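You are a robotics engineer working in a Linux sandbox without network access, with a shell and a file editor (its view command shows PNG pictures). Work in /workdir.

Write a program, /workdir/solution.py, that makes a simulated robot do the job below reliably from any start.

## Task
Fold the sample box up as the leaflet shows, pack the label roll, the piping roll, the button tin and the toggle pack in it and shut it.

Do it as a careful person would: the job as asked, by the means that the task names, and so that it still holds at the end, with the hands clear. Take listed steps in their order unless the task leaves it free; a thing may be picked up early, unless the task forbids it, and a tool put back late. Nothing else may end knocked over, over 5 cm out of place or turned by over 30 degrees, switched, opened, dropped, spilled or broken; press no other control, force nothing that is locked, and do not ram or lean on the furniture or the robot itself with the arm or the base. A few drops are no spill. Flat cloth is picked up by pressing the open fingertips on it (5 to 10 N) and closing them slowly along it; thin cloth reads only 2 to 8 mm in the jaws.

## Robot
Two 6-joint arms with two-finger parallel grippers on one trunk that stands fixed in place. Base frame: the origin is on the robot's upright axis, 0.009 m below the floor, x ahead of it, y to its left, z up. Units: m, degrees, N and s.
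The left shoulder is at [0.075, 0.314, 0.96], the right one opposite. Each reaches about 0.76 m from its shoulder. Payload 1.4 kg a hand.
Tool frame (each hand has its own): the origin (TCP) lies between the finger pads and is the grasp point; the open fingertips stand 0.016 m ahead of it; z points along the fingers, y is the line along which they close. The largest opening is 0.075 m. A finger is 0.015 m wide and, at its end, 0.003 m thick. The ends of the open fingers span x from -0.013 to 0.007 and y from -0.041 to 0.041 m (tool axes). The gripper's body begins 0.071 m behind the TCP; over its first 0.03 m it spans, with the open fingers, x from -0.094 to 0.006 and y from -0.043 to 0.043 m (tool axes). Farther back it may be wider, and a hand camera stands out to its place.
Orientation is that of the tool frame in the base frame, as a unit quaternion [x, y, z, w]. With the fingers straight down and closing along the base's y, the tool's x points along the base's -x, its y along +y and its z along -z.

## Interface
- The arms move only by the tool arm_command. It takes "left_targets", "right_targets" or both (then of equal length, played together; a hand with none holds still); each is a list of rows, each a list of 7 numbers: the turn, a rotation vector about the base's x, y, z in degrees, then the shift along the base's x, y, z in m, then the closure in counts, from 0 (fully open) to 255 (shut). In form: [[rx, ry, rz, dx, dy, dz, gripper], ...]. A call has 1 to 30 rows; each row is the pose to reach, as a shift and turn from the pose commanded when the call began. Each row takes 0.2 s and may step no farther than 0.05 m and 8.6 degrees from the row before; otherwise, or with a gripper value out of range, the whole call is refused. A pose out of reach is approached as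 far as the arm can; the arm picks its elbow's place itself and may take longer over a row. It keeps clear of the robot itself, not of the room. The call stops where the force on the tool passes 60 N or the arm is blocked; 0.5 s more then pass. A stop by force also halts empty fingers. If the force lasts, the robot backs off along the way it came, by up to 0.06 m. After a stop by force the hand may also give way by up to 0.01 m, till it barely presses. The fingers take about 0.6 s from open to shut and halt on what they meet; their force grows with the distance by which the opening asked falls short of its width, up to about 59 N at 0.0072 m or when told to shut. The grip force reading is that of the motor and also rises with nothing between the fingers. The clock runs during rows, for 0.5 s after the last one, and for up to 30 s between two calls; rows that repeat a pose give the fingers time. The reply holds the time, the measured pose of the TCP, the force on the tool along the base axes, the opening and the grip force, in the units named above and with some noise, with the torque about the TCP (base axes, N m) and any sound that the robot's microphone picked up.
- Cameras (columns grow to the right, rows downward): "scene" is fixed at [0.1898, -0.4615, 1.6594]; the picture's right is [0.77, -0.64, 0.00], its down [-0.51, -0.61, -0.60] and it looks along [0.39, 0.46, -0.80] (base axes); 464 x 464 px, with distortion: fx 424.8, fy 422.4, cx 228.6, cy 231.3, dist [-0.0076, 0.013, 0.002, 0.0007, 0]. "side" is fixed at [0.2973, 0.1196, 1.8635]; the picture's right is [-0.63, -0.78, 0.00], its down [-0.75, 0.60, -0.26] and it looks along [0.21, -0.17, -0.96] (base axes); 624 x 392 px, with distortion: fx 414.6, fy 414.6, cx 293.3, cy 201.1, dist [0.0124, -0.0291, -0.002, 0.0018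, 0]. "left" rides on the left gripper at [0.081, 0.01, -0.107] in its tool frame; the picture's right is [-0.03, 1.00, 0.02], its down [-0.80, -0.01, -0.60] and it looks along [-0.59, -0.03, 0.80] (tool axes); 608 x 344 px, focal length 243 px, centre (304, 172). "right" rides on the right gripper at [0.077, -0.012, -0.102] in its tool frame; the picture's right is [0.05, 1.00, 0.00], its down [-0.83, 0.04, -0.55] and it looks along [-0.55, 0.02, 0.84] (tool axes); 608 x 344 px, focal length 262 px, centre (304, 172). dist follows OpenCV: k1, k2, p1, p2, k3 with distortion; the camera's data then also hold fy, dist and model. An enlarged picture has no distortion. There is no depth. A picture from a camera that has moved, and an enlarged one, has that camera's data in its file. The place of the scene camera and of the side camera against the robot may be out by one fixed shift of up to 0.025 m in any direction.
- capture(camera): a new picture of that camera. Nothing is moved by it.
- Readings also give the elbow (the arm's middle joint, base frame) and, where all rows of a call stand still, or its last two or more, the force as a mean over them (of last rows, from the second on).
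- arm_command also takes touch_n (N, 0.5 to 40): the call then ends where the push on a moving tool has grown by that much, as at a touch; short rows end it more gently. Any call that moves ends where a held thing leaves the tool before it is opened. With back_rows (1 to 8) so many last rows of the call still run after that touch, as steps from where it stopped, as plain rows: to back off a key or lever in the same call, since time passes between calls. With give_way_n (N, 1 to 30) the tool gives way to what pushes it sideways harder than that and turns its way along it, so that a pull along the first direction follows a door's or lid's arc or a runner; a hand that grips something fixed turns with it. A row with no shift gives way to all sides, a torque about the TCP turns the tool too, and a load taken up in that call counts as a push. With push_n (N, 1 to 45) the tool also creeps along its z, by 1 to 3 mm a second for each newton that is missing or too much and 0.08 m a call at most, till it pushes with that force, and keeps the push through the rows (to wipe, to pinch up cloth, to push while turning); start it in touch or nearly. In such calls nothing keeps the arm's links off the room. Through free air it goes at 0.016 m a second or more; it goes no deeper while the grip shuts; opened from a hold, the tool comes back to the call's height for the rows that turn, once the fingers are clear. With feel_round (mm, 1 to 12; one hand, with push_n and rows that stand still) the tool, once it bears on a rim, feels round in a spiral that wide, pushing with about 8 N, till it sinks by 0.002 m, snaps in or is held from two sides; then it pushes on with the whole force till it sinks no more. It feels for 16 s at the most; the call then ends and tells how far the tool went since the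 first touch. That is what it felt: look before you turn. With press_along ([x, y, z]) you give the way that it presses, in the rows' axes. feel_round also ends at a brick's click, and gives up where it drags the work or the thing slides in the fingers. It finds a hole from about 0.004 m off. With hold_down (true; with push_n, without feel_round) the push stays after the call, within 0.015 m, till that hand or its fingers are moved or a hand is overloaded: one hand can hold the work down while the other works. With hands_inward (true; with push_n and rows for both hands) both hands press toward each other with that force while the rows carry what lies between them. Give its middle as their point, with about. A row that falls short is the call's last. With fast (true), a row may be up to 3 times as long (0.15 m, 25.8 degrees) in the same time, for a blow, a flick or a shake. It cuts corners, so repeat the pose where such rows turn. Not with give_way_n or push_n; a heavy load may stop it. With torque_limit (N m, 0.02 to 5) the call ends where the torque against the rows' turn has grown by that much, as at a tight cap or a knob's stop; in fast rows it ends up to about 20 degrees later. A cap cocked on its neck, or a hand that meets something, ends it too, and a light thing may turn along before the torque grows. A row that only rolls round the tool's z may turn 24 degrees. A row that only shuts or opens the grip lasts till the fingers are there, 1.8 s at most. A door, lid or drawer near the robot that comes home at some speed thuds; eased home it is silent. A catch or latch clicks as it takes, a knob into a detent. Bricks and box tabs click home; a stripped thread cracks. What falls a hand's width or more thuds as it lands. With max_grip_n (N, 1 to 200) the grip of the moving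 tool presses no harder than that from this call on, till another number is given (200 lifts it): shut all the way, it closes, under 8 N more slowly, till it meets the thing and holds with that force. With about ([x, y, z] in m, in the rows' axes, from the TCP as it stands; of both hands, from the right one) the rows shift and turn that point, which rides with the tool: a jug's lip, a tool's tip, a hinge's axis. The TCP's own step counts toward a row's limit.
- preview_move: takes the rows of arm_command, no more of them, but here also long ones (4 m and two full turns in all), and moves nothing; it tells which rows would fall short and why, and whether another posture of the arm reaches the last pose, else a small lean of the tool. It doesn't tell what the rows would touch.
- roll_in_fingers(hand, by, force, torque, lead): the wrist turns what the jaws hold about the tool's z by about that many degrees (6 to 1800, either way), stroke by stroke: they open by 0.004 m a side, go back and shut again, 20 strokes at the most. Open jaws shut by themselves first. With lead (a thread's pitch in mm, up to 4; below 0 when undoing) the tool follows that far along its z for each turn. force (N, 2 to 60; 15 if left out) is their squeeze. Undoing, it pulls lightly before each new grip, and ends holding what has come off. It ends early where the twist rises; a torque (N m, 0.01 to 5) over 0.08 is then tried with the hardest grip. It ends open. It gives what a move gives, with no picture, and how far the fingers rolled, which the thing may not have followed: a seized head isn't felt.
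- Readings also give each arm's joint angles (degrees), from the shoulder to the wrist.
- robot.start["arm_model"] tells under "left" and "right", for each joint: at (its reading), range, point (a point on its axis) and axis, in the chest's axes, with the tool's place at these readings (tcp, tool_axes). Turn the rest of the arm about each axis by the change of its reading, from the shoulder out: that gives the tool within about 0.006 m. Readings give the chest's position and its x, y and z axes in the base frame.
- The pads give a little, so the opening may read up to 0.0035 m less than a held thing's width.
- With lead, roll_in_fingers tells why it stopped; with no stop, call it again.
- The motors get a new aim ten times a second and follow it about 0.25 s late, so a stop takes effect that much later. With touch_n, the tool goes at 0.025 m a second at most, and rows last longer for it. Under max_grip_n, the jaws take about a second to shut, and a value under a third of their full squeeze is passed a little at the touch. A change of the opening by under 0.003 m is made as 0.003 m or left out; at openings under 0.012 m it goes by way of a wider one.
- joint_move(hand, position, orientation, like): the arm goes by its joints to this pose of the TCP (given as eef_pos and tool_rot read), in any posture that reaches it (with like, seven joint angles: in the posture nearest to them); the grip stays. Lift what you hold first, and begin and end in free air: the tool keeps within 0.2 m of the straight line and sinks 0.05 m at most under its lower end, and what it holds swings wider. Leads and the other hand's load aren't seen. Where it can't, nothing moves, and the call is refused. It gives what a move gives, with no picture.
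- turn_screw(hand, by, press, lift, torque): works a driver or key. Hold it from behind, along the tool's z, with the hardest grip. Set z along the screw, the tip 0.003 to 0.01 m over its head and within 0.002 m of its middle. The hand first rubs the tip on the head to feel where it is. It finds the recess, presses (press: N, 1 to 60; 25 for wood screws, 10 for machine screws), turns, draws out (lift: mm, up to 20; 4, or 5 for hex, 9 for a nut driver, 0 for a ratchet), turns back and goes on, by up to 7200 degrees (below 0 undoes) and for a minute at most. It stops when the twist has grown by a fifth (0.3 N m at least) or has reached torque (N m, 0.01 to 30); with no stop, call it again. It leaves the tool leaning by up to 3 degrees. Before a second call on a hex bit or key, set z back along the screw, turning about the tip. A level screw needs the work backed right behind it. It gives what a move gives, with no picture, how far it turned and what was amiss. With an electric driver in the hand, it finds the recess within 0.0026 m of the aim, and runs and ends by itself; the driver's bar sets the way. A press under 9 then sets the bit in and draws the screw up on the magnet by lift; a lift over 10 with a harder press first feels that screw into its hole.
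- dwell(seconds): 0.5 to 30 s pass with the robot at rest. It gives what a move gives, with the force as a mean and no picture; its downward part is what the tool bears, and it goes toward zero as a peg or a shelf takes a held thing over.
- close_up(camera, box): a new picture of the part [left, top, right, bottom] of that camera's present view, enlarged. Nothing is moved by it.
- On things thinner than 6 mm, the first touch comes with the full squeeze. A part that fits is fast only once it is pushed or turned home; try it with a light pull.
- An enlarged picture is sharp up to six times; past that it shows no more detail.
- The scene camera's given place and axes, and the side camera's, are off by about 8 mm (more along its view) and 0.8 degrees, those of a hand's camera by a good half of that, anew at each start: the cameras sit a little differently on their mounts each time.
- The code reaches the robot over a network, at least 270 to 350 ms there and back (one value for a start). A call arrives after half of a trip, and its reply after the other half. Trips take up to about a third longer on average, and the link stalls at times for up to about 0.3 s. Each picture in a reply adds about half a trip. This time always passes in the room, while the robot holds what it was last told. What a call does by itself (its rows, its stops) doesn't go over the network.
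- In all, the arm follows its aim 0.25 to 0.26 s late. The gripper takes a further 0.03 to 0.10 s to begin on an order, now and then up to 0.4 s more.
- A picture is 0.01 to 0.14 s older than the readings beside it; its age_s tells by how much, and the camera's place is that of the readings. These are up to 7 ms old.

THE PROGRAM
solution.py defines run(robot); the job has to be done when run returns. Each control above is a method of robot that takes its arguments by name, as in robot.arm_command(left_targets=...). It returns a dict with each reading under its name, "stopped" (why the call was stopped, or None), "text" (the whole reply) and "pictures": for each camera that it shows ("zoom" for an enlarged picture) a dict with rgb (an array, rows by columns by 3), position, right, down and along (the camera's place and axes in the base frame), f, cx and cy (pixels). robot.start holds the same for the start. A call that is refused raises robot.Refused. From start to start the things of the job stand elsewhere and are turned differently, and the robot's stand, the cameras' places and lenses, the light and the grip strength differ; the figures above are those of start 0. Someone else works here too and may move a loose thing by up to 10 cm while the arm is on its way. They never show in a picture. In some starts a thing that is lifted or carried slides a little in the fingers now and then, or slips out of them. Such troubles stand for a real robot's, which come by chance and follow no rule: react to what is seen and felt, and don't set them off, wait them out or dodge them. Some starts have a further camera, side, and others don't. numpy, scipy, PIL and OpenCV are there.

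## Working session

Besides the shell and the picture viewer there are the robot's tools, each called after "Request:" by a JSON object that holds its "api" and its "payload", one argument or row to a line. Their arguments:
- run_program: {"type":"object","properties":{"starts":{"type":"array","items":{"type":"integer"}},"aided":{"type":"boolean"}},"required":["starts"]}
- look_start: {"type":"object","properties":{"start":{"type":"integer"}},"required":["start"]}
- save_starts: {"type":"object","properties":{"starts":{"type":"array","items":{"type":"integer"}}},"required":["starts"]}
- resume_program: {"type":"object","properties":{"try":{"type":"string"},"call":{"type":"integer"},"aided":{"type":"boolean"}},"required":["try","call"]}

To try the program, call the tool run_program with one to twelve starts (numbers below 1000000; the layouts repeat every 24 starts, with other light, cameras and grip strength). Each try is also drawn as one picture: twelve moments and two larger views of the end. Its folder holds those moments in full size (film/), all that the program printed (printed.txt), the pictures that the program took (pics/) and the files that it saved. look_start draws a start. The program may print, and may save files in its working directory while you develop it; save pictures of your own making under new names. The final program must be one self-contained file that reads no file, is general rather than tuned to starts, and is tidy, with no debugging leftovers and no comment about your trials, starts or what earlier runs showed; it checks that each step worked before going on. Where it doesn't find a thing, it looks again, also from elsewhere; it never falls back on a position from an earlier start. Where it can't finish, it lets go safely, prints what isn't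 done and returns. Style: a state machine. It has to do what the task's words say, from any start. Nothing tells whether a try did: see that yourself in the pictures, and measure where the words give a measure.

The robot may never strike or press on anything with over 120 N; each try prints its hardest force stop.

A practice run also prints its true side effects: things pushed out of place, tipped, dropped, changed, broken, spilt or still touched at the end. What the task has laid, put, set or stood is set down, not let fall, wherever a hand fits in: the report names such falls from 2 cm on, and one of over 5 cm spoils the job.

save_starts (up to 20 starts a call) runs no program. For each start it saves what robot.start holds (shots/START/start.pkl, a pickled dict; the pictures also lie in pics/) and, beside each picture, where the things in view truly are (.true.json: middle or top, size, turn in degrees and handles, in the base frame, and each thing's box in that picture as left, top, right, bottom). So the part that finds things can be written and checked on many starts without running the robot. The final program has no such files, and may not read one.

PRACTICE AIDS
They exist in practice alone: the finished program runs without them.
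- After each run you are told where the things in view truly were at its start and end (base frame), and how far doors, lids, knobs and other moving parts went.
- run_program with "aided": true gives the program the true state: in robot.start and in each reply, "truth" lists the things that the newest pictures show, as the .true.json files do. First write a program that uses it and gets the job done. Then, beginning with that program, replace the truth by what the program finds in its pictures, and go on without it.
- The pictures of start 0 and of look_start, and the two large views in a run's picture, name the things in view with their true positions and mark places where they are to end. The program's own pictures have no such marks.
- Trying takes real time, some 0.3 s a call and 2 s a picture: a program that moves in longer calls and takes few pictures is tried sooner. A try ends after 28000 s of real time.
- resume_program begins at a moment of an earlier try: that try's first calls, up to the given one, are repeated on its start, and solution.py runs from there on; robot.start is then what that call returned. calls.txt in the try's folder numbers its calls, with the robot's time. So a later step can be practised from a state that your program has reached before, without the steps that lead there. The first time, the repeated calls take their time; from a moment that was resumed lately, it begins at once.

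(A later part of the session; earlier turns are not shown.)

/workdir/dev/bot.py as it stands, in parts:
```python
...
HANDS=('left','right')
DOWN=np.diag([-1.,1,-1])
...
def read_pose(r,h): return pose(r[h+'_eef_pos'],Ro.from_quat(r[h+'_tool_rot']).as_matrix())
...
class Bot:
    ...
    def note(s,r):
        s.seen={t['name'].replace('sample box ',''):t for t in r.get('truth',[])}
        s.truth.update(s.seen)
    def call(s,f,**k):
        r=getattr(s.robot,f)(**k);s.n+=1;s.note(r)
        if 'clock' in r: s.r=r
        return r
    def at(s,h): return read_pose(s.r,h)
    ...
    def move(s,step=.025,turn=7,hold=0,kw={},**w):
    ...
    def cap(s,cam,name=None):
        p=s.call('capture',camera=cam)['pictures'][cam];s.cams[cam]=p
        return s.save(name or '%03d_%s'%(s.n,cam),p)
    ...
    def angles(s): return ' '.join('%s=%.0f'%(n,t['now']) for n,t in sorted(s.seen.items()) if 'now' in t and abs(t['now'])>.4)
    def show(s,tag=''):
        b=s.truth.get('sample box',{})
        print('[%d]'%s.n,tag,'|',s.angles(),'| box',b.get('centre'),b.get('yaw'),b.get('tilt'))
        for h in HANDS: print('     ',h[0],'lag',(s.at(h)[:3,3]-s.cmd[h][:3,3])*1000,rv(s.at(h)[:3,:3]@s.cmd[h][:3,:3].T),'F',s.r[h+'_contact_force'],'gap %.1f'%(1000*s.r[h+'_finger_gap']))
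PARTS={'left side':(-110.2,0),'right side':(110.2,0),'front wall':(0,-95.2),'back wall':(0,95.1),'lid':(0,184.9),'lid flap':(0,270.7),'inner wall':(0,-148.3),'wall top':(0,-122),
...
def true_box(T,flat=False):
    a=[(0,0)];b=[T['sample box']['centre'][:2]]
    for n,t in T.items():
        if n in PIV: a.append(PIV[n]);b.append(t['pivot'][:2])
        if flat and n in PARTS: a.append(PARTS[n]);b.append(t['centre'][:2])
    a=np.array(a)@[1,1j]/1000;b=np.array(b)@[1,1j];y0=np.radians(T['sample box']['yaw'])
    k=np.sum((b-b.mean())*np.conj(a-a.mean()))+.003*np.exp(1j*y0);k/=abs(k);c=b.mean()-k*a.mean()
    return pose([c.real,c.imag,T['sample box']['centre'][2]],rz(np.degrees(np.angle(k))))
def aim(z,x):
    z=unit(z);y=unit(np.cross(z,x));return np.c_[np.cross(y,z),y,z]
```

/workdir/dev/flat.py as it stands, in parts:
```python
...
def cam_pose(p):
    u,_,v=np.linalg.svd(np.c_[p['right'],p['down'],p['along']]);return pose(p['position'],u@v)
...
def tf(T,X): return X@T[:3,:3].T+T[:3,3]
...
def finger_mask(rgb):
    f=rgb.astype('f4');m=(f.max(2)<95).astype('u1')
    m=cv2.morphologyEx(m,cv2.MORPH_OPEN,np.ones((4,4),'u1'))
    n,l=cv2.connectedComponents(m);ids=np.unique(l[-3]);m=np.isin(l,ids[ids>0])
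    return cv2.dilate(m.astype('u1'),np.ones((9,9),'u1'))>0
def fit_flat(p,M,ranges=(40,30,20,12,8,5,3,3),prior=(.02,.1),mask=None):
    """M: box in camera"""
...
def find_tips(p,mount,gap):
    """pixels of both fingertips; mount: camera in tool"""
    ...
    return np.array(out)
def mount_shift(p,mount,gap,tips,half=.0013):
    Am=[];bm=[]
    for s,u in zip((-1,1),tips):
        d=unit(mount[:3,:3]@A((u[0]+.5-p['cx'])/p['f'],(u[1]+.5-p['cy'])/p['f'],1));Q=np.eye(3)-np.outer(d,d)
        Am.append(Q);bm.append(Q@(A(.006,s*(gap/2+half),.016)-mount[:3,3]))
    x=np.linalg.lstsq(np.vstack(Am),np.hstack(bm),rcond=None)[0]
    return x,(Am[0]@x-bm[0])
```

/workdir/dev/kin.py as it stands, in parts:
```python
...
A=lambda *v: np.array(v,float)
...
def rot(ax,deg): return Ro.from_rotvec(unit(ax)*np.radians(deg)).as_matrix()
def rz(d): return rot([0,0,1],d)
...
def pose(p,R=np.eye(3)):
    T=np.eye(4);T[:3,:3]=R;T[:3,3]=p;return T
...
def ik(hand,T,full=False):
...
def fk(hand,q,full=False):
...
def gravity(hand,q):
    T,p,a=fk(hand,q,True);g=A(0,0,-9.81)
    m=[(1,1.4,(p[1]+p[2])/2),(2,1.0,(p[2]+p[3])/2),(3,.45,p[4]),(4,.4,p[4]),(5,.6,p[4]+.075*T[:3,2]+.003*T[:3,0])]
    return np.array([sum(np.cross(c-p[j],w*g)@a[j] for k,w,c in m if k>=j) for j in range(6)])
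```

```bash
cd /workdir && sed -i 's/tips,half=.0013/tips,half=.0019/' dev/flat.py
cat > dev/cal.py <<'EOF'
from flat import *
inv=np.linalg.inv
def se(x): return pose(x[:3],Ro.from_rotvec(x[3:]).as_matrix())
def skew(v): return np.array([[0,-v[2],v[1]],[v[2],0,-v[0]],[-v[1],v[0],0]])
def diff(a,b): return np.r_[a[:3,3]-b[:3,3],np.radians(rv(a[:3,:3]@b[:3,:3].T))]
def plus(T,e): return pose(T[:3,3]+e[:3],Ro.from_rotvec(e[3:]).as_matrix()@T[:3,:3])
class Cal:
    """Gaussian process for true-minus-read tool pose"""
    def __init__(s,h): s.h=h;s.X=[];s.Y=[];s.N=[];s.w=None
    def feat(s,T):
        q=ik(s.h,T);_,p,a=fk(s.h,q,True);J=np.r_[np.cross(a,T[:3,3]-p).T,a.T]*np.pi/180
        Jb=np.eye(6);Jb[:3,3:]=-skew(T[:3,3]-p[0])
        F=np.hstack([J*A(1,1,1,2,2,2),J*gravity(s.h,q)*A(0,.1,.2,1,2,0),Jb*A(.003,.003,.003,.005,.005,.005)])
        return q,J,F,T
    def k(s,a,b):
        d=a[0]-b[0];K=a[2]@b[2].T+(a[1]*(A(.15,.15,.15,.3,.3,.3)**2*np.exp(-.5*(d/30)**2)))@b[1].T
        return K
    def add(s,Tread,Ttrue,cov=None):
        f=s.feat(Tread);s.X.append(f);s.Y.append(diff(Ttrue,Tread));s.N.append(np.diag(A(.0005,.0005,.0005,.004,.004,.004)**2)+(0 if cov is None else cov))
        n=len(s.X);K=np.block([[s.k(a,b)+(s.N[i] if i==j else 0) for j,b in enumerate(s.X)] for i,a in enumerate(s.X)])
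        s.w=np.linalg.solve(K,np.hstack(s.Y)).reshape(n,6)
    def err(s,T):
        if s.w is None: return np.zeros(6)
        f=s.feat(T);return sum(s.k(f,x)@w for x,w in zip(s.X,s.w))
    def true(s,T): return plus(T,s.err(T))
    def read(s,T): return plus(T,-s.err(plus(T,-s.err(T))))
TIP=A(.001,0,.016)
def cnt(gap): return 255*(1-gap/75)
class Rob(Bot):
    def __init__(s,robot):
        super().__init__(robot);s.cal={h:Cal(h) for h in HANDS};s.shift={h:np.zeros(3) for h in HANDS};s.bias={h:np.zeros(6) for h in HANDS}
        s.mount={h:inv(s.at(h))@cam_pose(s.cams[h]) for h in HANDS if h in s.cams}
        if 'sample box' in s.truth: s.B=true_box(s.seen,True)
    def dump(s):
        pickle.dump({k:v for k,v in s.__dict__.items() if k not in('robot','r')},open('state%d.pkl'%s.n,'wb'));print('STATE',s.n)
    @classmethod
    def load(c,robot,f):
        s=c.__new__(c);s.__dict__.update(pickle.load(open('/workdir/runs/'+f+'.pkl','rb')));s.robot=robot;s.r=robot.start
        if 'clock' not in s.r: s.call('dwell',seconds=.5)
        return s
    def true(s,h): return s.cal[h].true(s.at(h))
    def tip(s,h,pt=TIP): return tf(inv(s.B)@s.true(h),pt)*1000
    def tips(s,h):
        p=s.cap(h);gap=s.r[h+'_finger_gap'];t=find_tips(p,s.mount[h],gap)
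        s.shift[h]=mount_shift(p,s.mount[h],gap,t)[0];print('shift',h,s.shift[h]*1000);return p
    def look(s,h,p=None):
        p=p or s.cap(h);Tr=cam_pose(p)@inv(s.mount[h]);m=pose(s.shift[h])@s.mount[h]
        T0=s.cal[h].true(Tr)
        M,inf=fit_flat(p,inv(T0@m)@s.B,mask=finger_mask(p['rgb']),**({} if s.cal[h].w is None else dict(ranges=(20,12,8,5,3,3),prior=(.005,.02))))
        C=s.B@inv(M);T=C@inv(m)
        G=np.zeros((6,6));G[:3,:3]=G[3:,3:]=C[:3,:3];G[:3,3:]=-skew(T[:3,3]-C[:3,3])@C[:3,:3];cov=G@inf['cov']@G.T*9
        s.cal[h].add(Tr,T,cov);print('   look',h,inf['n'],inf['N'],'innov',(T-T0)[:3,3]*1000,'sd',np.sqrt(np.diag(cov))[:3]*1000,'tip',tf(inv(s.B)@T,TIP)*1000)
    def P(s,xyz,R,pt=TIP):
        "tool pose with point pt at xyz (mm, box frame)"
        return s.B@pose(np.asarray(xyz)/1000-R@pt,R)
    def go(s,step=.025,turn=7,hold=0,kw={},**w):
        def c(h,e): return (c(h,e[0]),cnt(e[1])) if isinstance(e,tuple) else plus(s.cal[h].read(e),s.bias[h])
        return s.move(step,turn,hold,kw,**{h:[c(h,e) for e in (v if isinstance(v,list) else [v])] for h,v in w.items()})
    def rep(s,tag='',cam=None):
        if cam: s.cap(cam)
        b=s.truth.get('sample box',{})
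        print('[%d]'%s.n,tag,'|',s.angles(),'| box',tf(inv(s.B),np.array(b['centre']))*1000,b.get('yaw'),b.get('tilt'),*['| %s %s F%s'%(h[0],s.tip(h),s.B[:3,:3].T@s.r.get(h+'_mean force',s.r[h+'_contact_force'])) for h in HANDS])
EOF
cat > solution.py <<'EOF'
import sys;sys.path.insert(0,'/workdir/dev')
from cal import *
def run(robot):
    b=Rob(robot)
    RL=rot([0,1,0],-30)@aim([0,0,-1],[0,-1,0]); RR=rot([0,1,0],35)@aim([0,0,-1],[0,-1,0])
    b.go(step=.04,hold=2,left=b.P([-120,0,70],RL),right=b.P([80,0,70],RR))
    for h in HANDS: b.look(h,b.tips(h))
    G=30;F=A(.001,G/2000,.016)
    b.go(hold=2,left=(b.P([-145,0,20],RL,F),G),right=(b.P([30,0,20],RR),0))
    for h in HANDS: b.look(h)
    b.rep()
    for z in (12,8,4,0,-4,-8,-12,-16):
        b.go(hold=2,right=b.P([30,0,z],RR),left=b.P([-145,0,max(z,-8)],RL,F));b.rep(z);print(b.tip('left',F))
    for h in HANDS: b.look(h)
    for x in (-141,-137,-133,-129,-125):
        b.go(hold=2,left=b.P([x,0,-5],RL,F));b.rep(x);print(b.tip('left',F))
    b.look('left')
    b.dump()
    for a in (5,10,20,30,45,60):
        b.go(step=.004,hold=2,left=b.P([-86.5-38*np.cos(np.radians(a)),0,38*np.sin(np.radians(a))],RL,F));b.rep(a,'left');print(b.tip('left',F))
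EOF
```

```text
(no output)
```

Request:
{"api": "run_program", "payload": {
  "starts": [2],
  "aided": true
}}

```text
start 2: the program ran to its end; ended at 42 s after 34 calls; force stops 0; side effects: trim box is still touched; picture: runs/006_start2/film.png
truly, at the start (base frame, m): sample box middle [0.395, -0.072, 0.741], turned -75.0 degrees; label roll middle [0.477, 0.178, 0.75]; sample box inside top [0.397, -0.071, 0.742], turned -75.0 degrees; piping roll middle [0.305, 0.258, 0.75]; button tin middle [0.242, -0.261, 0.749], turned 76.0 degrees; toggle pack middle [0.202, -0.356, 0.749], turned -4.0 degrees; sample box right front ear middle [0.33, -0.203, 0.741], turned to -0.0 degrees (shut 90.0, open 0.0); sample box right side middle [0.424, -0.178, 0.741], turned to 0.0 degrees (shut 90.0, open 0.0); sample box wall top middle [0.277, -0.103, 0.741], turned to -0.0 degrees (shut 90.0, open 0.0); sample box inner wall middle [0.252, -0.11, 0.741], turned to 0.0 degrees (shut 90.0, open 0.0); sample box front wall middle [0.303, -0.096, 0.741], turned to -0.0 degrees (shut 90.0, open 0.0); sample box left front ear middle [0.273, 0.01, 0.741], turned to -0.0 degrees (shut 90.0, open 0.0); sample box left side middle [0.367, 0.035, 0.741], turned to 0.0 degrees (shut 90.0, open 0.0); sample box right back ear middle [0.515, -0.153, 0.741], turned to 0.0 degrees (shut 90.0, open 0.0); sample box left back ear middle [0.459, 0.059, 0.741], turned to 0.0 degrees (shut 90.0, open 0.0); sample box back wall middle [0.487, -0.047, 0.741], turned to -0.0 degrees (shut 90.0, open 0.0)
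truly, at the end (base frame, m): sample box middle [0.395, -0.07, 0.741], turned -75.0 degrees; label roll middle [0.477, 0.178, 0.75]; sample box inside top [0.397, -0.069, 0.742], turned -75.0 degrees; piping roll middle [0.305, 0.258, 0.75]; button tin middle [0.242, -0.261, 0.749], turned 76.0 degrees; sample box left side middle [0.367, 0.037, 0.741], turned to -0.0 degrees (shut 90.0, open 0.0); sample box right side middle [0.423, -0.176, 0.741], turned to 0.0 degrees (shut 90.0, open 0.0); sample box back wall middle [0.487, -0.045, 0.741], turned to 0.0 degrees (shut 90.0, open 0.0); sample box left back ear middle [0.458, 0.061, 0.741], turned to 0.0 degrees (shut 90.0, open 0.0); sample box left front ear middle [0.273, 0.012, 0.741], turned to 0.0 degrees (shut 90.0, open 0.0); sample box right back ear middle [0.515, -0.152, 0.741], turned to 0.0 degrees (shut 90.0, open 0.0); sample box front wall middle [0.303, -0.094, 0.741], turned to 0.0 degrees (shut 90.0, open 0.0); sample box right front ear middle [0.329, -0.201, 0.741], turned to 0.0 degrees (shut 90.0, open 0.0); sample box wall top middle [0.277, -0.101, 0.741], turned to -0.0 degrees (shut 90.0, open 0.0); sample box inner wall middle [0.251, -0.108, 0.741], turned to -0.0 degrees (shut 90.0, open 0.0); sample box lid middle [0.574, -0.022, 0.741], turned to -0.0 degrees (shut 90.0, open 0.0)
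truly, parts that move: sample box right front ear turns from 90 (shut) to 0 (open) degrees: -0 at the start, -0 to -0 on the way, 0 at the end; sample box right side turns from 90 (shut) to 0 (open) degrees: 0 at the start, 0 to 0 on the way, 0 at the end; sample box wall top turns from 90 (shut) to 0 (open) degrees: -0 at the start, -0 to -0 on the way, -0 at the end; sample box inner wall turns from 90 (shut) to 0 (open) degrees: 0 at the start, 0 to 0 on the way, -0 at the end; sample box front wall turns from 90 (shut) to 0 (open) degrees: -0 at the start, -0 to -0 on the way, 0 at the end; sample box left front ear turns from 90 (shut) to 0 (open) degrees: -0 at the start, -0 to -0 on the way, 0 at the end; sample box left side turns from 90 (shut) to 0 (open) degrees: 0 at the start, 0 to 0 on the way, -0 at the end; sample box right back ear turns from 90 (shut) to 0 (open) degrees: 0 at the start, 0 to 0 on the way, 0 at the end
-4 |  | box [ 0.3 -0.4  0. ] -75.0 0 | l [-128.9    4.6   10.5] F[0.6 0.1 1.5] | r [34.2  6.6  3.7] F[ 0.5 -0.1  1.6]
[-141.9    4.6    3. ]
[12] -8 |  | box [ 0.3 -0.4  0. ] -75.0 0 | l [-129.     4.1    7. ] F[-0.2 -0.2  2.5] | r [34.1  6.6  3.2] F[1.2 0.  2.8]
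[-142.     4.1   -0.5]
[13] -12 |  | box [-0.6 -0.2  0. ] -75.0 0 | l [-129.     4.1    7. ] F[-0.9 -0.2  2.6] | r [33.4  6.4  2.9] F[ 2.  -0.8  4.5]
[-142.     4.1   -0.5]
[14] -16 |  | box [-1.6  0.1  0. ] -75.0 0 | l [-129.     4.1    7. ] F[-0.4  0.   2.3] | r [32.8  6.3  2.6] F[ 2.6 -1.1  6.3]
[-142.     4.1   -0.5]
   look left 176 189 innov [ 0.4 -1.4  2.8] sd [2.1 0.4 1.1] tip [-127.7    4.     9.5]
   look right 174 182 innov [-0.2 -1.9  2.2] sd [0.5 0.8 2.1] tip [34.8  6.2  4.7]
[17] -141 |  | box [-1.6  0.1  0. ] -75.0 0 | l [-127.6    3.6    8.7] F[-1.  -0.6  2.4] | r [33.8  6.2  3. ] F[ 2.5 -1.3  6.7]
[-140.6    3.6    1.2]
[18] -137 |  | box [-1.6  0.1  0. ] -75.0 0 | l [-126.6    2.5    8.5] F[-2.2 -1.   3.5] | r [33.5  6.5  3.2] F[ 2.5 -1.6  6.5]
[-139.6    2.5    1.1]
[19] -133 |  | box [-1.6  0.1  0. ] -75.0 0 | l [-126.2    2.3    8.5] F[-4.3 -1.3  4.9] | r [33.5  6.5  3.2] F[ 2.8 -1.5  6.6]
[-139.3    2.3    1.1]
[20] -129 |  | box [-1.6  0.1  0. ] -75.0 0 | l [-125.8    2.1    8.5] F[-5.9 -1.   5.9] | r [33.5  6.5  3.2] F[ 2.9 -1.1  6.5]
[-138.9    2.1    1.2]
[21] -125 |  | box [-1.6  0.1  0. ] -75.0 0 | l [-125.5    2.1    8.2] F[-6.7 -1.5  6.5] | r [33.4  6.5  3.2] F[ 2.6 -1.2  6.5]
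[-138.7    2.     1. ]
   look left 169 181 innov [1.6 2.2 1.2] sd [2.1 0.4 1.1] tip [-127.     4.3    9.2]
STATE 22
[24] 5 |  | box [-1.6  0.1  0. ] -75.0 0 | l [-125.5    2.8    9.1] F[-6.   0.1  4.6] | r [33.3  6.5  3.2] F[ 2.8 -1.   6.4]
[-138.7    2.6    2.1]
[26] 10 |  | box [-1.6  0.1  0. ] -75.0 0 | l [-125.5    3.     9.5] F[-5.8  0.1  4. ] | r [33.3  6.4  3.2] F[ 2.3 -1.5  6.3]
[-138.8    2.8    2.5]
[28] 20 |  | box [-1.6  0.1  0. ] -75.0 0 | l [-120.2   -2.1   11.5] F[-1.9 -1.2 -0.7] | r [33.2  6.5  3.2] F[ 3.2 -1.8  6.4]
[-133.4   -2.2    4.4]
[30] 30 |  | box [-1.6  0.1  0. ] -75.0 0 | l [-115.8   -2.3   14.4] F[-0.6 -0.3 -1.5] | r [33.1  6.5  3.2] F[ 2.5 -1.3  6.5]
[-129.    -2.5    7.3]
[32] 45 |  | box [-1.6  0.1  0. ] -75.0 0 | l [-109.    -2.5   21.4] F[ 0.3 -0.3 -1.9] | r [33.1  6.5  3.2] F[ 2.2 -1.2  6.3]
[-122.2   -2.7   14.2]
[34] 60 |  | box [-1.6  0.1  0. ] -75.0 0 | l [-100.8   -2.7   28. ] F[-0.5  0.  -2. ] | r [33.   6.5  3.2] F[ 2.4 -1.4  6.2]
[-113.9   -2.8   20.8]
```

```bash
cd /workdir && cat > last <<'EOF'
#!/bin/bash
ls -dt /workdir/runs/* | head -1
EOF
chmod +x last; head -42 $(./last)/printed.txt
```

```text
shift left [-0.3 -3.7  4.1]
   look left 243 252 innov [ 4.2  6.2 -9.1] sd [1.2 0.4 1.3] tip [-125.3    8.    65.2]
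shift right [ 2.8 -1.2 -6.2]
   look right 177 181 innov [ 1.1 -1.   1.9] sd [0.4 0.2 1.1] tip [80.5 -3.1 72.2]
   look left 187 197 innov [ 2.2 -0.6  2.2] sd [1.5 0.4 1. ] tip [-127.5    5.4   36.3]
   look right 198 208 innov [ 0.2 -3.3 -0.6] sd [0.2 0.2 0.4] tip [36.2  3.8 26. ]
[6]  |  | box [ 0.3 -0.4  0. ] -75.0 0 | l [-127.8    4.3   35.8] F[ 0.4 -0.3  1.3] | r [35.   3.8 26.5] F[-0.   0.1  0.7]
[7] 12 |  | box [ 0.3 -0.4  0. ] -75.0 0 | l [-129.4    3.1   26. ] F[0.6 0.  1.2] | r [34.4  5.8 20.2] F[-0.1  0.3  1.1]
[-142.4    3.2   18.6]
[8] 8 |  | box [ 0.3 -0.4  0. ] -75.0 0 | l [-128.9    3.7   22.6] F[ 0.4 -0.   1.3] | r [34.2  6.  16. ] F[ 0.7 -0.2  1. ]
[-141.9    3.8   15.1]
[9] 4 |  | box [ 0.3 -0.4  0. ] -75.0 0 | l [-128.8    3.8   18.2] F[ 0.6 -0.2  1.4] | r [34.   6.1 11.6] F[ 0.2 -0.3  1.2]
[-141.8    3.9   10.8]
[10] 0 |  | box [ 0.3 -0.4  0. ] -75.0 0 | l [-128.4    4.2   14.1] F[0.4 0.  1.6] | r [34.   6.6  7.7] F[ 0.5 -0.   1.2]
[-141.4    4.3    6.6]
[11] -4 |  | box [ 0.3 -0.4  0. ] -75.0 0 | l [-128.9    4.6   10.5] F[0.6 0.1 1.5] | r [34.2  6.6  3.7] F[ 0.5 -0.1  1.6]
[-141.9    4.6    3. ]
[12] -8 |  | box [ 0.3 -0.4  0. ] -75.0 0 | l [-129.     4.1    7. ] F[-0.2 -0.2  2.5] | r [34.1  6.6  3.2] F[1.2 0.  2.8]
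[-142.     4.1   -0.5]
[13] -12 |  | box [-0.6 -0.2  0. ] -75.0 0 | l [-129.     4.1    7. ] F[-0.9 -0.2  2.6] | r [33.4  6.4  2.9] F[ 2.  -0.8  4.5]
[-142.     4.1   -0.5]
[14] -16 |  | box [-1.6  0.1  0. ] -75.0 0 | l [-129.     4.1    7. ] F[-0.4  0.   2.3] | r [32.8  6.3  2.6] F[ 2.6 -1.1  6.3]
[-142.     4.1   -0.5]
   look left 176 189 innov [ 0.4 -1.4  2.8] sd [2.1 0.4 1.1] tip [-127.7    4.     9.5]
   look right 174 182 innov [-0.2 -1.9  2.2] sd [0.5 0.8 2.1] tip [34.8  6.2  4.7]
[17] -141 |  | box [-1.6  0.1  0. ] -75.0 0 | l [-127.6    3.6    8.7] F[-1.  -0.6  2.4] | r [33.8  6.2  3. ] F[ 2.5 -1.3  6.7]
[-140.6    3.6    1.2]
[18] -137 |  | box [-1.6  0.1  0. ] -75.0 0 | l [-126.6    2.5    8.5] F[-2.2 -1.   3.5] | r [33.5  6.5  3.2] F[ 2.5 -1.6  6.5]
[-139.6    2.5    1.1]
[19] -133 |  | box [-1.6  0.1  0. ] -75.0 0 | l [-126.2    2.3    8.5] F[-4.3 -1.3  4.9] | r [33.5  6.5  3.2] F[ 2.8 -1.5  6.6]
[-139.3    2.3    1.1]
[20] -129 |  | box [-1.6  0.1  0. ] -75.0 0 | l [-125.8    2.1    8.5] F[-5.9 -1.   5.9] | r [33.5  6.5  3.2] F[ 2.9 -1.1  6.5]
[-138.9    2.1    1.2]
[21] -125 |  | box [-1.6  0.1  0. ] -75.0 0 | l [-125.5    2.1    8.2] F[-6.7 -1.5  6.5] | r [33.4  6.5  3.2] F[ 2.6 -1.2  6.5]
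[-138.7    2.     1. ]
   look left 169 181 innov [1.6 2.2 1.2] sd [2.1 0.4 1.1] tip [-127.     4.3    9.2]
STATE 22
[24] 5 |  | box [-1.6  0.1  0. ] -75.0 0 | l [-125.5    2.8    9.1] F[-6.   0.1  4.6] | r [33.3  6.5  3.2] F[ 2.8 -1.   6.4]
[-138.7    2.6    2.1]
[26] 10 |  | box [-1.6  0.1  0. ] -75.0 0 | l [-125.5    3.     9.5] F[-5.8  0.1  4. ] | r [33.3  6.4  3.2] F[ 2.3 -1.5  6.3]
[-138.8    2.8    2.5]
[28] 20 |  | box [-1.6  0.1  0. ] -75.0 0 | l [-120.2   -2.1   11.5] F[-1.9 -1.2 -0.7] | r [33.2  6.5  3.2] F[ 3.2 -1.8  6.4]
```

```bash
cd /workdir
cat >> dev/bot.py <<'EOF'
def jac(h,q,pt=np.zeros(3)):
    T,p,a=fk(h,q,True);return np.r_[np.cross(a,T[:3,3]+T[:3,:3]@pt-p).T,a.T]
def read_q(r,h):
    T=read_pose(r,h);q=ik(h,T);return q
EOF
cat > solution.py <<'EOF'
import sys;sys.path.insert(0,'/workdir/dev')
from cal import *
def run(robot):
    b=Bot(robot);log=[]
    def rec(tag):
        log.append((tag,{k:v for k,v in b.r.items() if k not in('pictures','truth')},dict(b.cmd)))
    sc=A(1,1,1,2,2,2)
    for X,tl,yaw in(([.38,.15,.85],20,0),([.52,.15,.86],50,40),([.28,.25,.84],0,-40)):
        T={h:pose(A(X[0],s*X[1],X[2]),rz(np.degrees(np.arctan2(s*X[1]-.3*s,X[0]-.06)))@rot([0,1,0],-tl)@rot([1,0,0],s*yaw/3)@rz(yaw*s)@DOWN) for h,s in(('left',1),('right',-1))}
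        b.move(step=.04,hold=2,**T);rec('go');q={h:ik(h,T[h]) for h in HANDS}
        for d in (-2,2,2.2,2.4,1.6,1.2,1.0,.8,.6,.4,.2,0,-.2,-2,-2,-1,-.6,-.2,0,.2,.4):
            b.move(hold=2,turn=2,step=.005,**{h:fk(h,q[h]+d*sc) for h in HANDS});rec(d)
        b.call('dwell',seconds=5);rec('dwell')
    pickle.dump(log,open('log.pkl','wb'))
EOF
cat > /tmp/e.py <<'EOF'
import sys,glob;sys.path.insert(0,'/workdir/dev')
from cal import *
np.set_printoptions(precision=2,formatter={'float':lambda x:'%6.2f'%x})
for k,f in enumerate(sorted(glob.glob('runs/007*/log.pkl'))):
    L=pickle.load(open(f,'rb'))
    for h in HANDS:
        lag=np.array([ik(h,c[h])-read_q(r,h) for t,r,c in L]);tau=np.array([-jac(h,read_q(r,h)).T@np.r_[r.get(h+'_mean force',r[h+'_contact_force']),r[h+'_wrist_torque']] for t,r,c in L])
        print(f,h,'kp',np.array([np.polyfit(np.radians(lag[:,j]),tau[:,j],1)[0] for j in range(6)]))
        for i in(0,23,46):
            a=lag[[i+2,i+3,i+4,i+20,i+21]].mean(0);c=lag[[i+12,i+13,i+14]].mean(0)
            print('    band',(a-c)/2,'bias',(a+c)/2,'g',gravity(h,read_q(L[i][1],h))[1:5])
        if k==0 and h=='left':
            for i in range(23): print('%6s'%L[i][0],lag[i])
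EOF
```

```text
(no output)
```

Request:
{"api": "run_program", "payload": {
  "starts": [2,10],
  "aided": true
}}

```text
start 2: the program ran to its end; ended at 143 s after 69 calls; force stops 0; side effects: none; picture: runs/007_start2/film.png
truly, at the start (base frame, m): sample box middle [0.395, -0.072, 0.741], turned -75.0 degrees; label roll middle [0.477, 0.178, 0.75]; sample box inside top [0.397, -0.071, 0.742], turned -75.0 degrees; piping roll middle [0.305, 0.258, 0.75]; button tin middle [0.242, -0.261, 0.749], turned 76.0 degrees; toggle pack middle [0.202, -0.356, 0.749], turned -4.0 degrees; sample box right front ear middle [0.33, -0.203, 0.741], turned to -0.0 degrees (shut 90.0, open 0.0); sample box right side middle [0.424, -0.178, 0.741], turned to 0.0 degrees (shut 90.0, open 0.0); sample box wall top middle [0.277, -0.103, 0.741], turned to -0.0 degrees (shut 90.0, open 0.0); sample box inner wall middle [0.252, -0.11, 0.741], turned to 0.0 degrees (shut 90.0, open 0.0); sample box front wall middle [0.303, -0.096, 0.741], turned to -0.0 degrees (shut 90.0, open 0.0); sample box left front ear middle [0.273, 0.01, 0.741], turned to -0.0 degrees (shut 90.0, open 0.0); sample box left side middle [0.367, 0.035, 0.741], turned to 0.0 degrees (shut 90.0, open 0.0); sample box right back ear middle [0.515, -0.153, 0.741], turned to 0.0 degrees (shut 90.0, open 0.0); sample box left back ear middle [0.459, 0.059, 0.741], turned to 0.0 degrees (shut 90.0, open 0.0); sample box back wall middle [0.487, -0.047, 0.741], turned to -0.0 degrees (shut 90.0, open 0.0)
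truly, at the end (base frame, m): sample box middle [0.395, -0.072, 0.741], turned -75.0 degrees; label roll middle [0.477, 0.178, 0.75]; sample box inside top [0.397, -0.071, 0.742], turned -75.0 degrees; piping roll middle [0.305, 0.258, 0.75]; button tin middle [0.242, -0.261, 0.749], turned 76.0 degrees; toggle pack middle [0.202, -0.356, 0.749], turned -4.0 degrees; sample box right front ear middle [0.33, -0.203, 0.741], turned to -0.0 degrees (shut 90.0, open 0.0); sample box inner wall middle [0.252, -0.11, 0.741], turned to 0.0 degrees (shut 90.0, open 0.0); sample box wall top middle [0.277, -0.103, 0.741], turned to -0.0 degrees (shut 90.0, open 0.0); sample box front wall middle [0.303, -0.096, 0.741], turned to -0.0 degrees (shut 90.0, open 0.0); sample box right side middle [0.424, -0.178, 0.741], turned to 0.0 degrees (shut 90.0, open 0.0); sample box left side middle [0.367, 0.035, 0.741], turned to 0.0 degrees (shut 90.0, open 0.0); sample box left front ear middle [0.273, 0.01, 0.741], turned to -0.0 degrees (shut 90.0, open 0.0); sample box right back ear middle [0.515, -0.153, 0.741], turned to 0.0 degrees (shut 90.0, open 0.0); sample box left back ear middle [0.459, 0.059, 0.741], turned to 0.0 degrees (shut 90.0, open 0.0); sample box back wall middle [0.487, -0.047, 0.741], turned to -0.0 degrees (shut 90.0, open 0.0)
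truly, parts that move: sample box right front ear turns from 90 (shut) to 0 (open) degrees: -0 at the start, -0 to -0 on the way, -0 at the end; sample box right side turns from 90 (shut) to 0 (open) degrees: 0 at the start, 0 to 0 on the way, 0 at the end; sample box wall top turns from 90 (shut) to 0 (open) degrees: -0 at the start, -0 to -0 on the way, -0 at the end; sample box inner wall turns from 90 (shut) to 0 (open) degrees: 0 at the start, 0 to 0 on the way, 0 at the end; sample box front wall turns from 90 (shut) to 0 (open) degrees: -0 at the start, -0 to -0 on the way, -0 at the end; sample box left front ear turns from 90 (shut) to 0 (open) degrees: -0 at the start, -0 to -0 on the way, -0 at the end; sample box left side turns from 90 (shut) to 0 (open) degrees: 0 at the start, 0 to 0 on the way, 0 at the end; sample box right back ear turns from 90 (shut) to 0 (open) degrees: 0 at the start, 0 to 0 on the way, 0 at the end

start 10: the program ran to its end; ended at 146 s after 69 calls; force stops 0; side effects: none; picture: runs/007_start10/film.png
truly, at the start (base frame, m): sample box middle [0.397, 0.045, 0.732], turned -85.0 degrees; label roll middle [0.398, 0.234, 0.74]; sample box inside top [0.398, 0.045, 0.733], turned -85.0 degrees; piping roll middle [0.46, -0.33, 0.74]; button tin middle [0.245, 0.232, 0.74], turned 116.0 degrees; toggle pack middle [0.421, -0.2, 0.74], turned -164.0 degrees; sample box right front ear middle [0.309, -0.073, 0.732], turned to -0.0 degrees (shut 90.0, open 0.0); sample box right side middle [0.406, -0.065, 0.732], turned to 0.0 degrees (shut 90.0, open 0.0); sample box front wall middle [0.302, 0.036, 0.732], turned to -0.0 degrees (shut 90.0, open 0.0); sample box wall top middle [0.275, 0.034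, 0.732], turned to -0.0 degrees (shut 90.0, open 0.0); sample box inner wall middle [0.249, 0.032, 0.732], turned to 0.0 degrees (shut 90.0, open 0.0); sample box left front ear middle [0.29, 0.146, 0.732], turned to -0.0 degrees (shut 90.0, open 0.0); sample box left side middle [0.387, 0.155, 0.732], turned to 0.0 degrees (shut 90.0, open 0.0); sample box right back ear middle [0.501, -0.056, 0.732], turned to 0.0 degrees (shut 90.0, open 0.0); sample box back wall middle [0.492, 0.053, 0.732], turned to -0.0 degrees (shut 90.0, open 0.0); sample box left back ear middle [0.481, 0.163, 0.732], turned to 0.0 degrees (shut 90.0, open 0.0)
truly, at the end (base frame, m): sample box middle [0.397, 0.045, 0.732], turned -85.0 degrees; label roll middle [0.398, 0.234, 0.74]; sample box inside top [0.398, 0.045, 0.733], turned -85.0 degrees; piping roll middle [0.46, -0.33, 0.74]; button tin middle [0.245, 0.232, 0.74], turned 116.0 degrees; toggle pack middle [0.421, -0.2, 0.74], turned -164.0 degrees; sample box left front ear middle [0.29, 0.146, 0.732], turned to -0.0 degrees (shut 90.0, open 0.0); sample box left side middle [0.387, 0.155, 0.732], turned to 0.0 degrees (shut 90.0, open 0.0); sample box right front ear middle [0.309, -0.073, 0.732], turned to -0.0 degrees (shut 90.0, open 0.0); sample box front wall middle [0.302, 0.036, 0.732], turned to -0.0 degrees (shut 90.0, open 0.0); sample box wall top middle [0.275, 0.034, 0.732], turned to -0.0 degrees (shut 90.0, open 0.0); sample box left back ear middle [0.481, 0.163, 0.732], turned to 0.0 degrees (shut 90.0, open 0.0); sample box inner wall middle [0.249, 0.032, 0.732], turned to 0.0 degrees (shut 90.0, open 0.0); sample box right side middle [0.406, -0.065, 0.732], turned to 0.0 degrees (shut 90.0, open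 0.0); sample box back wall middle [0.492, 0.053, 0.732], turned to -0.0 degrees (shut 90.0, open 0.0); sample box right back ear middle [0.501, -0.056, 0.732], turned to 0.0 degrees (shut 90.0, open 0.0)
truly, parts that move: sample box right front ear turns from 90 (shut) to 0 (open) degrees: -0 at the start, -0 to -0 on the way, -0 at the end; sample box right side turns from 90 (shut) to 0 (open) degrees: 0 at the start, 0 to 0 on the way, 0 at the end; sample box front wall turns from 90 (shut) to 0 (open) degrees: -0 at the start, -0 to -0 on the way, -0 at the end; sample box wall top turns from 90 (shut) to 0 (open) degrees: -0 at the start, -0 to -0 on the way, -0 at the end; sample box inner wall turns from 90 (shut) to 0 (open) degrees: 0 at the start, 0 to 0 on the way, 0 at the end; sample box left front ear turns from 90 (shut) to 0 (open) degrees: -0 at the start, -0 to -0 on the way, -0 at the end; sample box left side turns from 90 (shut) to 0 (open) degrees: 0 at the start, 0 to 0 on the way, 0 at the end; sample box right back ear turns from 90 (shut) to 0 (open) degrees: 0 at the start, 0 to 0 on the way, 0 at the end
```

```bash
cd /workdir && python3 /tmp/e.py
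```

```text
runs/007_start10/log.pkl left kp [ 19.80  23.18  30.80   9.95  -3.64   2.57]
    band [  0.28   1.03   0.63   0.64   0.57   0.58] bias [  0.06  -0.09  -0.12  -0.03   0.03   0.02] g [  6.92   4.77   0.51  -0.00]
    band [  0.30   1.12   0.57   1.07   0.61   0.71] bias [  0.03  -0.25   0.01  -0.21   0.15  -0.06] g [  8.02   4.89   1.11  -0.06]
    band [  0.32   0.82   0.55   0.58   0.65   0.66] bias [ -0.16  -0.08  -0.10  -0.09  -0.24  -0.09] g [  5.03   3.98  -0.02   0.09]
    go [ -0.40   0.72   0.57  -0.78  -0.28  -0.70]
    -2 [ -0.33  -1.28  -0.53  -1.07  -0.68  -0.80]
     2 [  0.24   1.06   0.36   0.73   0.38   0.49]
   2.2 [  0.49   0.96   0.56   0.52   0.93   0.98]
   2.4 [  0.25   0.69   0.78   0.40   0.47   0.40]
   1.6 [ -0.13   0.02  -0.07  -0.72  -0.44  -0.59]
   1.2 [ -0.07  -0.42  -0.37  -0.75  -0.35  -0.51]
   1.0 [ -0.16  -0.54  -0.70  -0.71  -0.55  -0.48]
   0.8 [ -0.29  -0.79  -0.52  -0.90  -0.69  -0.69]
   0.6 [ -0.30  -0.99  -0.69  -0.60  -0.57  -0.46]
   0.4 [ -0.16  -1.17  -0.68  -0.68  -0.56  -0.69]
   0.2 [ -0.19  -1.36  -0.45  -0.92  -0.38  -0.37]
     0 [ -0.28  -0.99  -0.65  -0.57  -0.69  -0.62]
  -0.2 [ -0.16  -1.16  -0.86  -0.77  -0.52  -0.42]
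    -2 [ -0.24  -1.21  -0.73  -0.67  -0.43  -0.63]
    -2 [ -0.26  -1.22  -0.72  -0.68  -0.44  -0.64]
    -1 [  0.27  -0.24   0.21   0.45   0.55   0.82]
  -0.6 [  0.42   0.16   0.60   0.75   0.72   0.67]
  -0.2 [  0.40   0.48   0.81   0.52   0.74   0.91]
     0 [  0.35   0.59   0.53   0.72   0.65   0.66]
   0.2 [  0.31   0.88   0.50   0.59   0.59   0.63]
   0.4 [  0.39   1.11   0.35   0.77   0.63   0.48]
 dwell [  0.34   1.10   0.38   0.74   0.48   0.34]
runs/007_start10/log.pkl right kp [ 17.95  20.02  29.95   9.18  -3.55   2.45]
    band [  0.31   1.12   0.68   0.69   0.62   0.63] bias [  0.08  -0.07  -0.33   0.18   0.07   0.09] g [  7.00   4.69   0.48  -0.00]
    band [  0.30   1.14   0.68   0.88   0.55   0.52] bias [ -0.01  -0.26  -0.15  -0.03  -0.01  -0.02] g [  8.01   4.88   1.11  -0.06]
    band [  0.39   0.97   0.55   0.56   0.66   0.70] bias [  0.08  -0.05  -0.19   0.17  -0.05  -0.01] g [  5.08   3.96  -0.03   0.10]
runs/007_start2/log.pkl left kp [ 18.56  23.56  33.73  13.58  -2.40   2.35]
    band [  0.36   1.11   0.55   0.62   0.73   0.51] bias [  0.01  -0.33   0.01  -0.36   0.07   0.02] g [  6.93   4.78   0.50  -0.00]
    band [  0.37   1.12   0.77   0.79   0.73   0.54] bias [  0.02  -0.22  -0.06  -0.19   0.19   0.05] g [  8.01   4.88   1.12  -0.06]
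    band [  0.29   0.92   0.58   0.53   0.70   0.40] bias [ -0.12  -0.16  -0.07  -0.03  -0.16  -0.02] g [  5.08   3.95  -0.03   0.09]
runs/007_start2/log.pkl right kp [ 19.60  25.10  28.52  10.23  -4.65   2.84]
    band [  0.31   1.10   0.78   0.74   0.41   0.41] bias [ -0.03  -0.16  -0.15   0.05  -0.07  -0.05] g [  6.92   4.77   0.51   0.00]
    band [  0.39   1.15   0.73   1.06   0.58   0.44] bias [ -0.04  -0.19  -0.30   0.13  -0.05  -0.03] g [  7.99   4.88   1.12  -0.06]
    band [  0.39   0.82   0.63   0.44   0.55   0.55] bias [ -0.05  -0.03  -0.17   0.13  -0.07  -0.10] g [  5.03   3.98  -0.02   0.09]
```

```bash
cd /workdir && cat > /tmp/f.py <<'EOF'
import sys,glob;sys.path.insert(0,'/workdir/dev')
from cal import *
np.set_printoptions(precision=2,formatter={'float':lambda x:'%6.2f'%x})
for f in sorted(glob.glob('runs/006*/0*.pkl'))[4:9]:
    p=pickle.load(open(f,'rb'));r=p['r']
    for h in HANDS:
        q=read_q(r,h);print(h[0],ik(h,p['cmd'][h])-q,-jac(h,q).T@np.r_[r.get(h+'_mean force',r[h+'_contact_force']),r[h+'_wrist_torque']],r[h+'_wrist_torque'])
EOF
python3 /tmp/f.py
```

```text
l [ -0.24   1.13   0.78  -1.32  -0.72  -0.35] [  0.15   0.67   0.29  -0.01   0.11  -0.11] [0.08, 0.07, 0.05]
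r [  0.41   2.46   0.59  -2.05   0.04   0.41] [  0.86   2.07   0.56  -0.53   0.22  -0.05] [-0.04, 0.04, 0.06]
l [ -0.24   1.13   0.78  -1.32  -0.72  -0.35] [  0.15   0.67   0.29  -0.01   0.11  -0.11] [0.08, 0.07, 0.05]
r [  0.41   2.46   0.59  -2.05   0.04   0.41] [  0.86   2.07   0.56  -0.53   0.22  -0.05] [-0.04, 0.04, 0.06]
l [  1.43   1.96  -0.84  -2.62  -0.55   1.17] [  1.01   1.21  -0.95  -0.86   0.07   0.14] [0.19, 0.0, -0.03]
r [  0.36   2.46   0.64  -2.03   0.05   0.22] [  0.84   2.12   0.57  -0.54   0.21  -0.06] [-0.07, 0.01, 0.04]
l [  1.30   0.73  -0.69  -1.79  -1.20   1.02] [  1.36   0.92  -0.58  -0.55  -0.18   0.16] [0.11, -0.02, -0.03]
r [  0.36   2.48   0.59  -1.96   0.05   0.09] [  0.97   2.15   0.65  -0.46   0.18  -0.03] [-0.05, -0.01, 0.04]
l [  1.38   0.24  -0.78  -1.26  -1.17   1.10] [  1.33   0.68  -0.71  -0.60  -0.26   0.16] [0.15, -0.01, -0.02]
r [  0.39   2.48   0.54  -1.91   0.16   0.12] [  0.72   1.99   0.42  -0.60   0.23  -0.07] [-0.07, 0.02, 0.04]
```

```bash
cd /workdir && cat > solution.py <<'EOF'
import sys;sys.path.insert(0,'/workdir/dev')
from cal import *
def run(robot):
    b=Rob(robot);log=[]
    RL=rot([0,1,0],-30)@aim([0,0,-1],[0,-1,0]); RR=rot([0,1,0],15)@rot([1,0,0],25)@aim([0,0,-1],[0,-1,0])
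    b.go(step=.04,hold=2,left=b.P([-120,0,70],RL),right=b.P([80,0,70],RR))
    for h in HANDS: b.look(h,b.tips(h))
    b.go(hold=2,left=(b.P([-60,0,20],RL),0),right=(b.P([70,0,20],RR),0))
    for d in ((0,0,-10),(0,0,-25),(0,0,-40),(0,0,-60),(10,0,-60),(20,0,-60),(-10,0,-60),(-20,0,-60),(0,10,-60),(0,20,-60),(0,-10,-60),(0,-20,-60),(0,0,-80),(0,0,-40),(0,0,-20)):
        b.go(hold=3,step=.01,left=b.P(A(-60,0,0)+d,RL),right=b.P(A(70,0,0)+A(-1,-1,1)*d,RR))
        log.append((d,{k:v for k,v in b.r.items() if k not in('pictures','truth')},dict(b.cmd)))
        if d[2] in(-10,-80):
            b.B=true_box(b.seen,True)
            for h in HANDS: b.look(h)
    pickle.dump(log,open('log.pkl','wb'))
EOF
cat > /tmp/e.py <<'EOF'
import sys,glob;sys.path.insert(0,'/workdir/dev')
from cal import *
np.set_printoptions(precision=2,formatter={'float':lambda x:'%6.2f'%x})
for k,f in enumerate(sorted(glob.glob('runs/008*/log.pkl'))):
    L=pickle.load(open(f,'rb'))
    for h in HANDS:
        lag=np.array([ik(h,c[h])-read_q(r,h) for t,r,c in L]);tau=np.array([-jac(h,read_q(r,h)).T@np.r_[r.get(h+'_mean force',r[h+'_contact_force']),r[h+'_wrist_torque']] for t,r,c in L])
        print(f,h,'kp',np.array([np.polyfit(np.radians(lag[:,j]),tau[:,j],1)[0] for j in range(6)]))
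        for i in (0,1,3,5,7,9,11,12): print(lag[i],tau[i],L[i][1][h+'_mean force'],L[i][1][h+'_eef_pos'])
EOF
```

```text
(no output)
```

Request:
{"api": "run_program", "payload": {
  "starts": [2],
  "aided": true
}}

```text
start 2: the program ran to its end; ended at 41 s after 23 calls; force stops 7, the hardest at 71 N; side effects: trim box is still touched; picture: runs/008_start2/film.png
truly, at the start (base frame, m): sample box middle [0.395, -0.072, 0.741], turned -75.0 degrees; label roll middle [0.477, 0.178, 0.75]; sample box inside top [0.397, -0.071, 0.742], turned -75.0 degrees; piping roll middle [0.305, 0.258, 0.75]; button tin middle [0.242, -0.261, 0.749], turned 76.0 degrees; toggle pack middle [0.202, -0.356, 0.749], turned -4.0 degrees; sample box right front ear middle [0.33, -0.203, 0.741], turned to -0.0 degrees (shut 90.0, open 0.0); sample box right side middle [0.424, -0.178, 0.741], turned to 0.0 degrees (shut 90.0, open 0.0); sample box wall top middle [0.277, -0.103, 0.741], turned to -0.0 degrees (shut 90.0, open 0.0); sample box inner wall middle [0.252, -0.11, 0.741], turned to 0.0 degrees (shut 90.0, open 0.0); sample box front wall middle [0.303, -0.096, 0.741], turned to -0.0 degrees (shut 90.0, open 0.0); sample box left front ear middle [0.273, 0.01, 0.741], turned to -0.0 degrees (shut 90.0, open 0.0); sample box left side middle [0.367, 0.035, 0.741], turned to 0.0 degrees (shut 90.0, open 0.0); sample box right back ear middle [0.515, -0.153, 0.741], turned to 0.0 degrees (shut 90.0, open 0.0); sample box left back ear middle [0.459, 0.059, 0.741], turned to 0.0 degrees (shut 90.0, open 0.0); sample box back wall middle [0.487, -0.047, 0.741], turned to -0.0 degrees (shut 90.0, open 0.0)
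truly, at the end (base frame, m): sample box middle [0.397, -0.072, 0.741], turned -75.0 degrees; label roll middle [0.477, 0.178, 0.75]; sample box inside top [0.399, -0.072, 0.742], turned -75.0 degrees; piping roll middle [0.305, 0.258, 0.75]; button tin middle [0.242, -0.261, 0.749], turned 76.0 degrees; sample box left side middle [0.368, 0.034, 0.741], turned to 0.0 degrees (shut 90.0, open 0.0); sample box right side middle [0.427, -0.179, 0.741], turned to 0.1 degrees (shut 90.0, open 0.0); sample box left back ear middle [0.459, 0.059, 0.741], turned to 0.0 degrees (shut 90.0, open 0.0); sample box right front ear middle [0.333, -0.204, 0.741], turned to 0.0 degrees (shut 90.0, open 0.0); sample box right back ear middle [0.518, -0.153, 0.741], turned to 0.1 degrees (shut 90.0, open 0.0); sample box left front ear middle [0.274, 0.008, 0.741], turned to 0.0 degrees (shut 90.0, open 0.0); sample box back wall middle [0.489, -0.047, 0.741], turned to 0.0 degrees (shut 90.0, open 0.0); sample box front wall middle [0.306, -0.098, 0.741], turned to 0.1 degrees (shut 90.0, open 0.0); sample box wall top middle [0.28, -0.105, 0.741], turned to -0.0 degrees (shut 90.0, open 0.0); sample box inner wall middle [0.254, -0.112, 0.741], turned to -0.0 degrees (shut 90.0, open 0.0); sample box left lid wing middle [0.552, 0.074, 0.741], turned to -0.0 degrees (shut 90.0, open 0.0)
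truly, parts that move: sample box right front ear turns from 90 (shut) to 0 (open) degrees: -0 at the start, -0 to -0 on the way, 0 at the end; sample box right side turns from 90 (shut) to 0 (open) degrees: 0 at the start, 0 to 0.1 on the way, 0.1 at the end; sample box wall top turns from 90 (shut) to 0 (open) degrees: -0 at the start, -0 to -0 on the way, -0 at the end; sample box inner wall turns from 90 (shut) to 0 (open) degrees: 0 at the start, 0 to 0 on the way, -0 at the end; sample box front wall turns from 90 (shut) to 0 (open) degrees: -0 at the start, -0 to 0.1 on the way, 0.1 at the end; sample box left front ear turns from 90 (shut) to 0 (open) degrees: -0 at the start, -0 to -0 on the way, 0 at the end; sample box left side turns from 90 (shut) to 0 (open) degrees: 0 at the start, 0 to 0 on the way, 0 at the end; sample box right back ear turns from 90 (shut) to 0 (open) degrees: 0 at the start, 0 to 0.1 on the way, 0.1 at the end
d its limit at 60 N (the readings are from after the stop); the commanded pose is now the measured one ['stops so far: 2, the hardest at 66 N', 'stopped in row 9 (right hand): the force on the tool passed its limit at 60 N (the readings are from after the stop); the commanded pose is now the measured one']
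  # 14 None ['stops so far: 2, the hardest at 66 N']
  # 15 stopped in row 5 (right hand): the force on the tool passed its limit at 64 N (the readings are from after the stop); the commanded pose is now the measured one ['stops so far: 3, the hardest at 66 N', 'stopped in row 5 (right hand): the force on the tool passed its limit at 64 N (the readings are from after the stop); the commanded pose is now the measured one']
  # 16 stopped in row 9 (right hand): the force on the tool passed its limit at 64 N (the readings are from after the stop); the commanded pose is now the measured one ['stops so far: 4, the hardest at 66 N', 'stopped in row 9 (right hand): the force on the tool passed its limit at 64 N (the readings are from after the stop); the commanded pose is now the measured one']
  # 17 stopped in row 9 (right hand): the force on the tool passed its limit at 60 N (the readings are from after the stop); the commanded pose is now the measured one ['stops so far: 5, the hardest at 66 N', 'stopped in row 9 (right hand): the force on the tool passed its limit at 60 N (the readings are from after the stop); the commanded pose is now the measured one']
  # 18 stopped in row 9 (right hand): the force on the tool passed its limit at 61 N (the readings are from after the stop); the commanded pose is now the measured one ['stops so far: 6, the hardest at 66 N', 'stopped in row 9 (right hand): the force on the tool passed its limit at 61 N (the readings are from after the stop); the commanded pose is now the measured one']
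  # 19 stopped in row 9 (right hand): the force on the tool passed its limit at 71 N (the readings are from after the stop); the commanded pose is now the measured one ['stops so far: 7, the hardest at 71 N', 'stopped in row 9 (right hand): the force on the tool passed its limit at 71 N (the readings are from after the stop); the commanded pose is now the measured one']
   look left 147 147 innov [ 1.3  0.9 -1.9] sd [1.3 0.3 4.4] tip [-68.    1.5   2.6]
   look right 189 192 innov [-0.2  0.3  1. ] sd [0.7 0.3 0.9] tip [71.9  2.7  6.4]
  # 22 None ['stops so far: 7, the hardest at 71 N']
  # 23 None ['stops so far: 7, the hardest at 71 N']
```

```bash
cd /workdir && python3 /tmp/e.py
```

```text
runs/008_start2/log.pkl left kp [ 13.77   7.86  52.65   3.70   2.24   7.17]
[  0.15   2.26  -1.12  -2.06  -0.55   0.12] [  0.31   1.48  -0.46  -0.59   0.38   0.02] [-2.96, 3.89, 5.97] [0.3708, -0.0066, 0.7678]
[  1.37   4.27  -0.55  -5.15   2.02   0.25] [  1.98   4.62  -0.06  -0.92   0.80  -0.03] [-4.58, 10.63, 16.14] [0.3711, -0.006, 0.7655]
[  3.52   7.70  -0.30  -9.95   8.32   0.31] [  4.93   9.92   0.16  -1.69   2.02  -0.12] [-8.21, 23.27, 34.05] [0.3717, -0.0047, 0.7618]Traceback (most recent call last):
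  File "/tmp/e.py", line 9, in <module>
    for i in (0,1,3,5,7,9,11,12): print(lag[i],tau[i],L[i][1][h+'_mean force'],L[i][1][h+'_eef_pos'])
                                                      ~~~~~~~^^^^^^^^^^^^^^^^^
KeyError: 'left_mean force'
```

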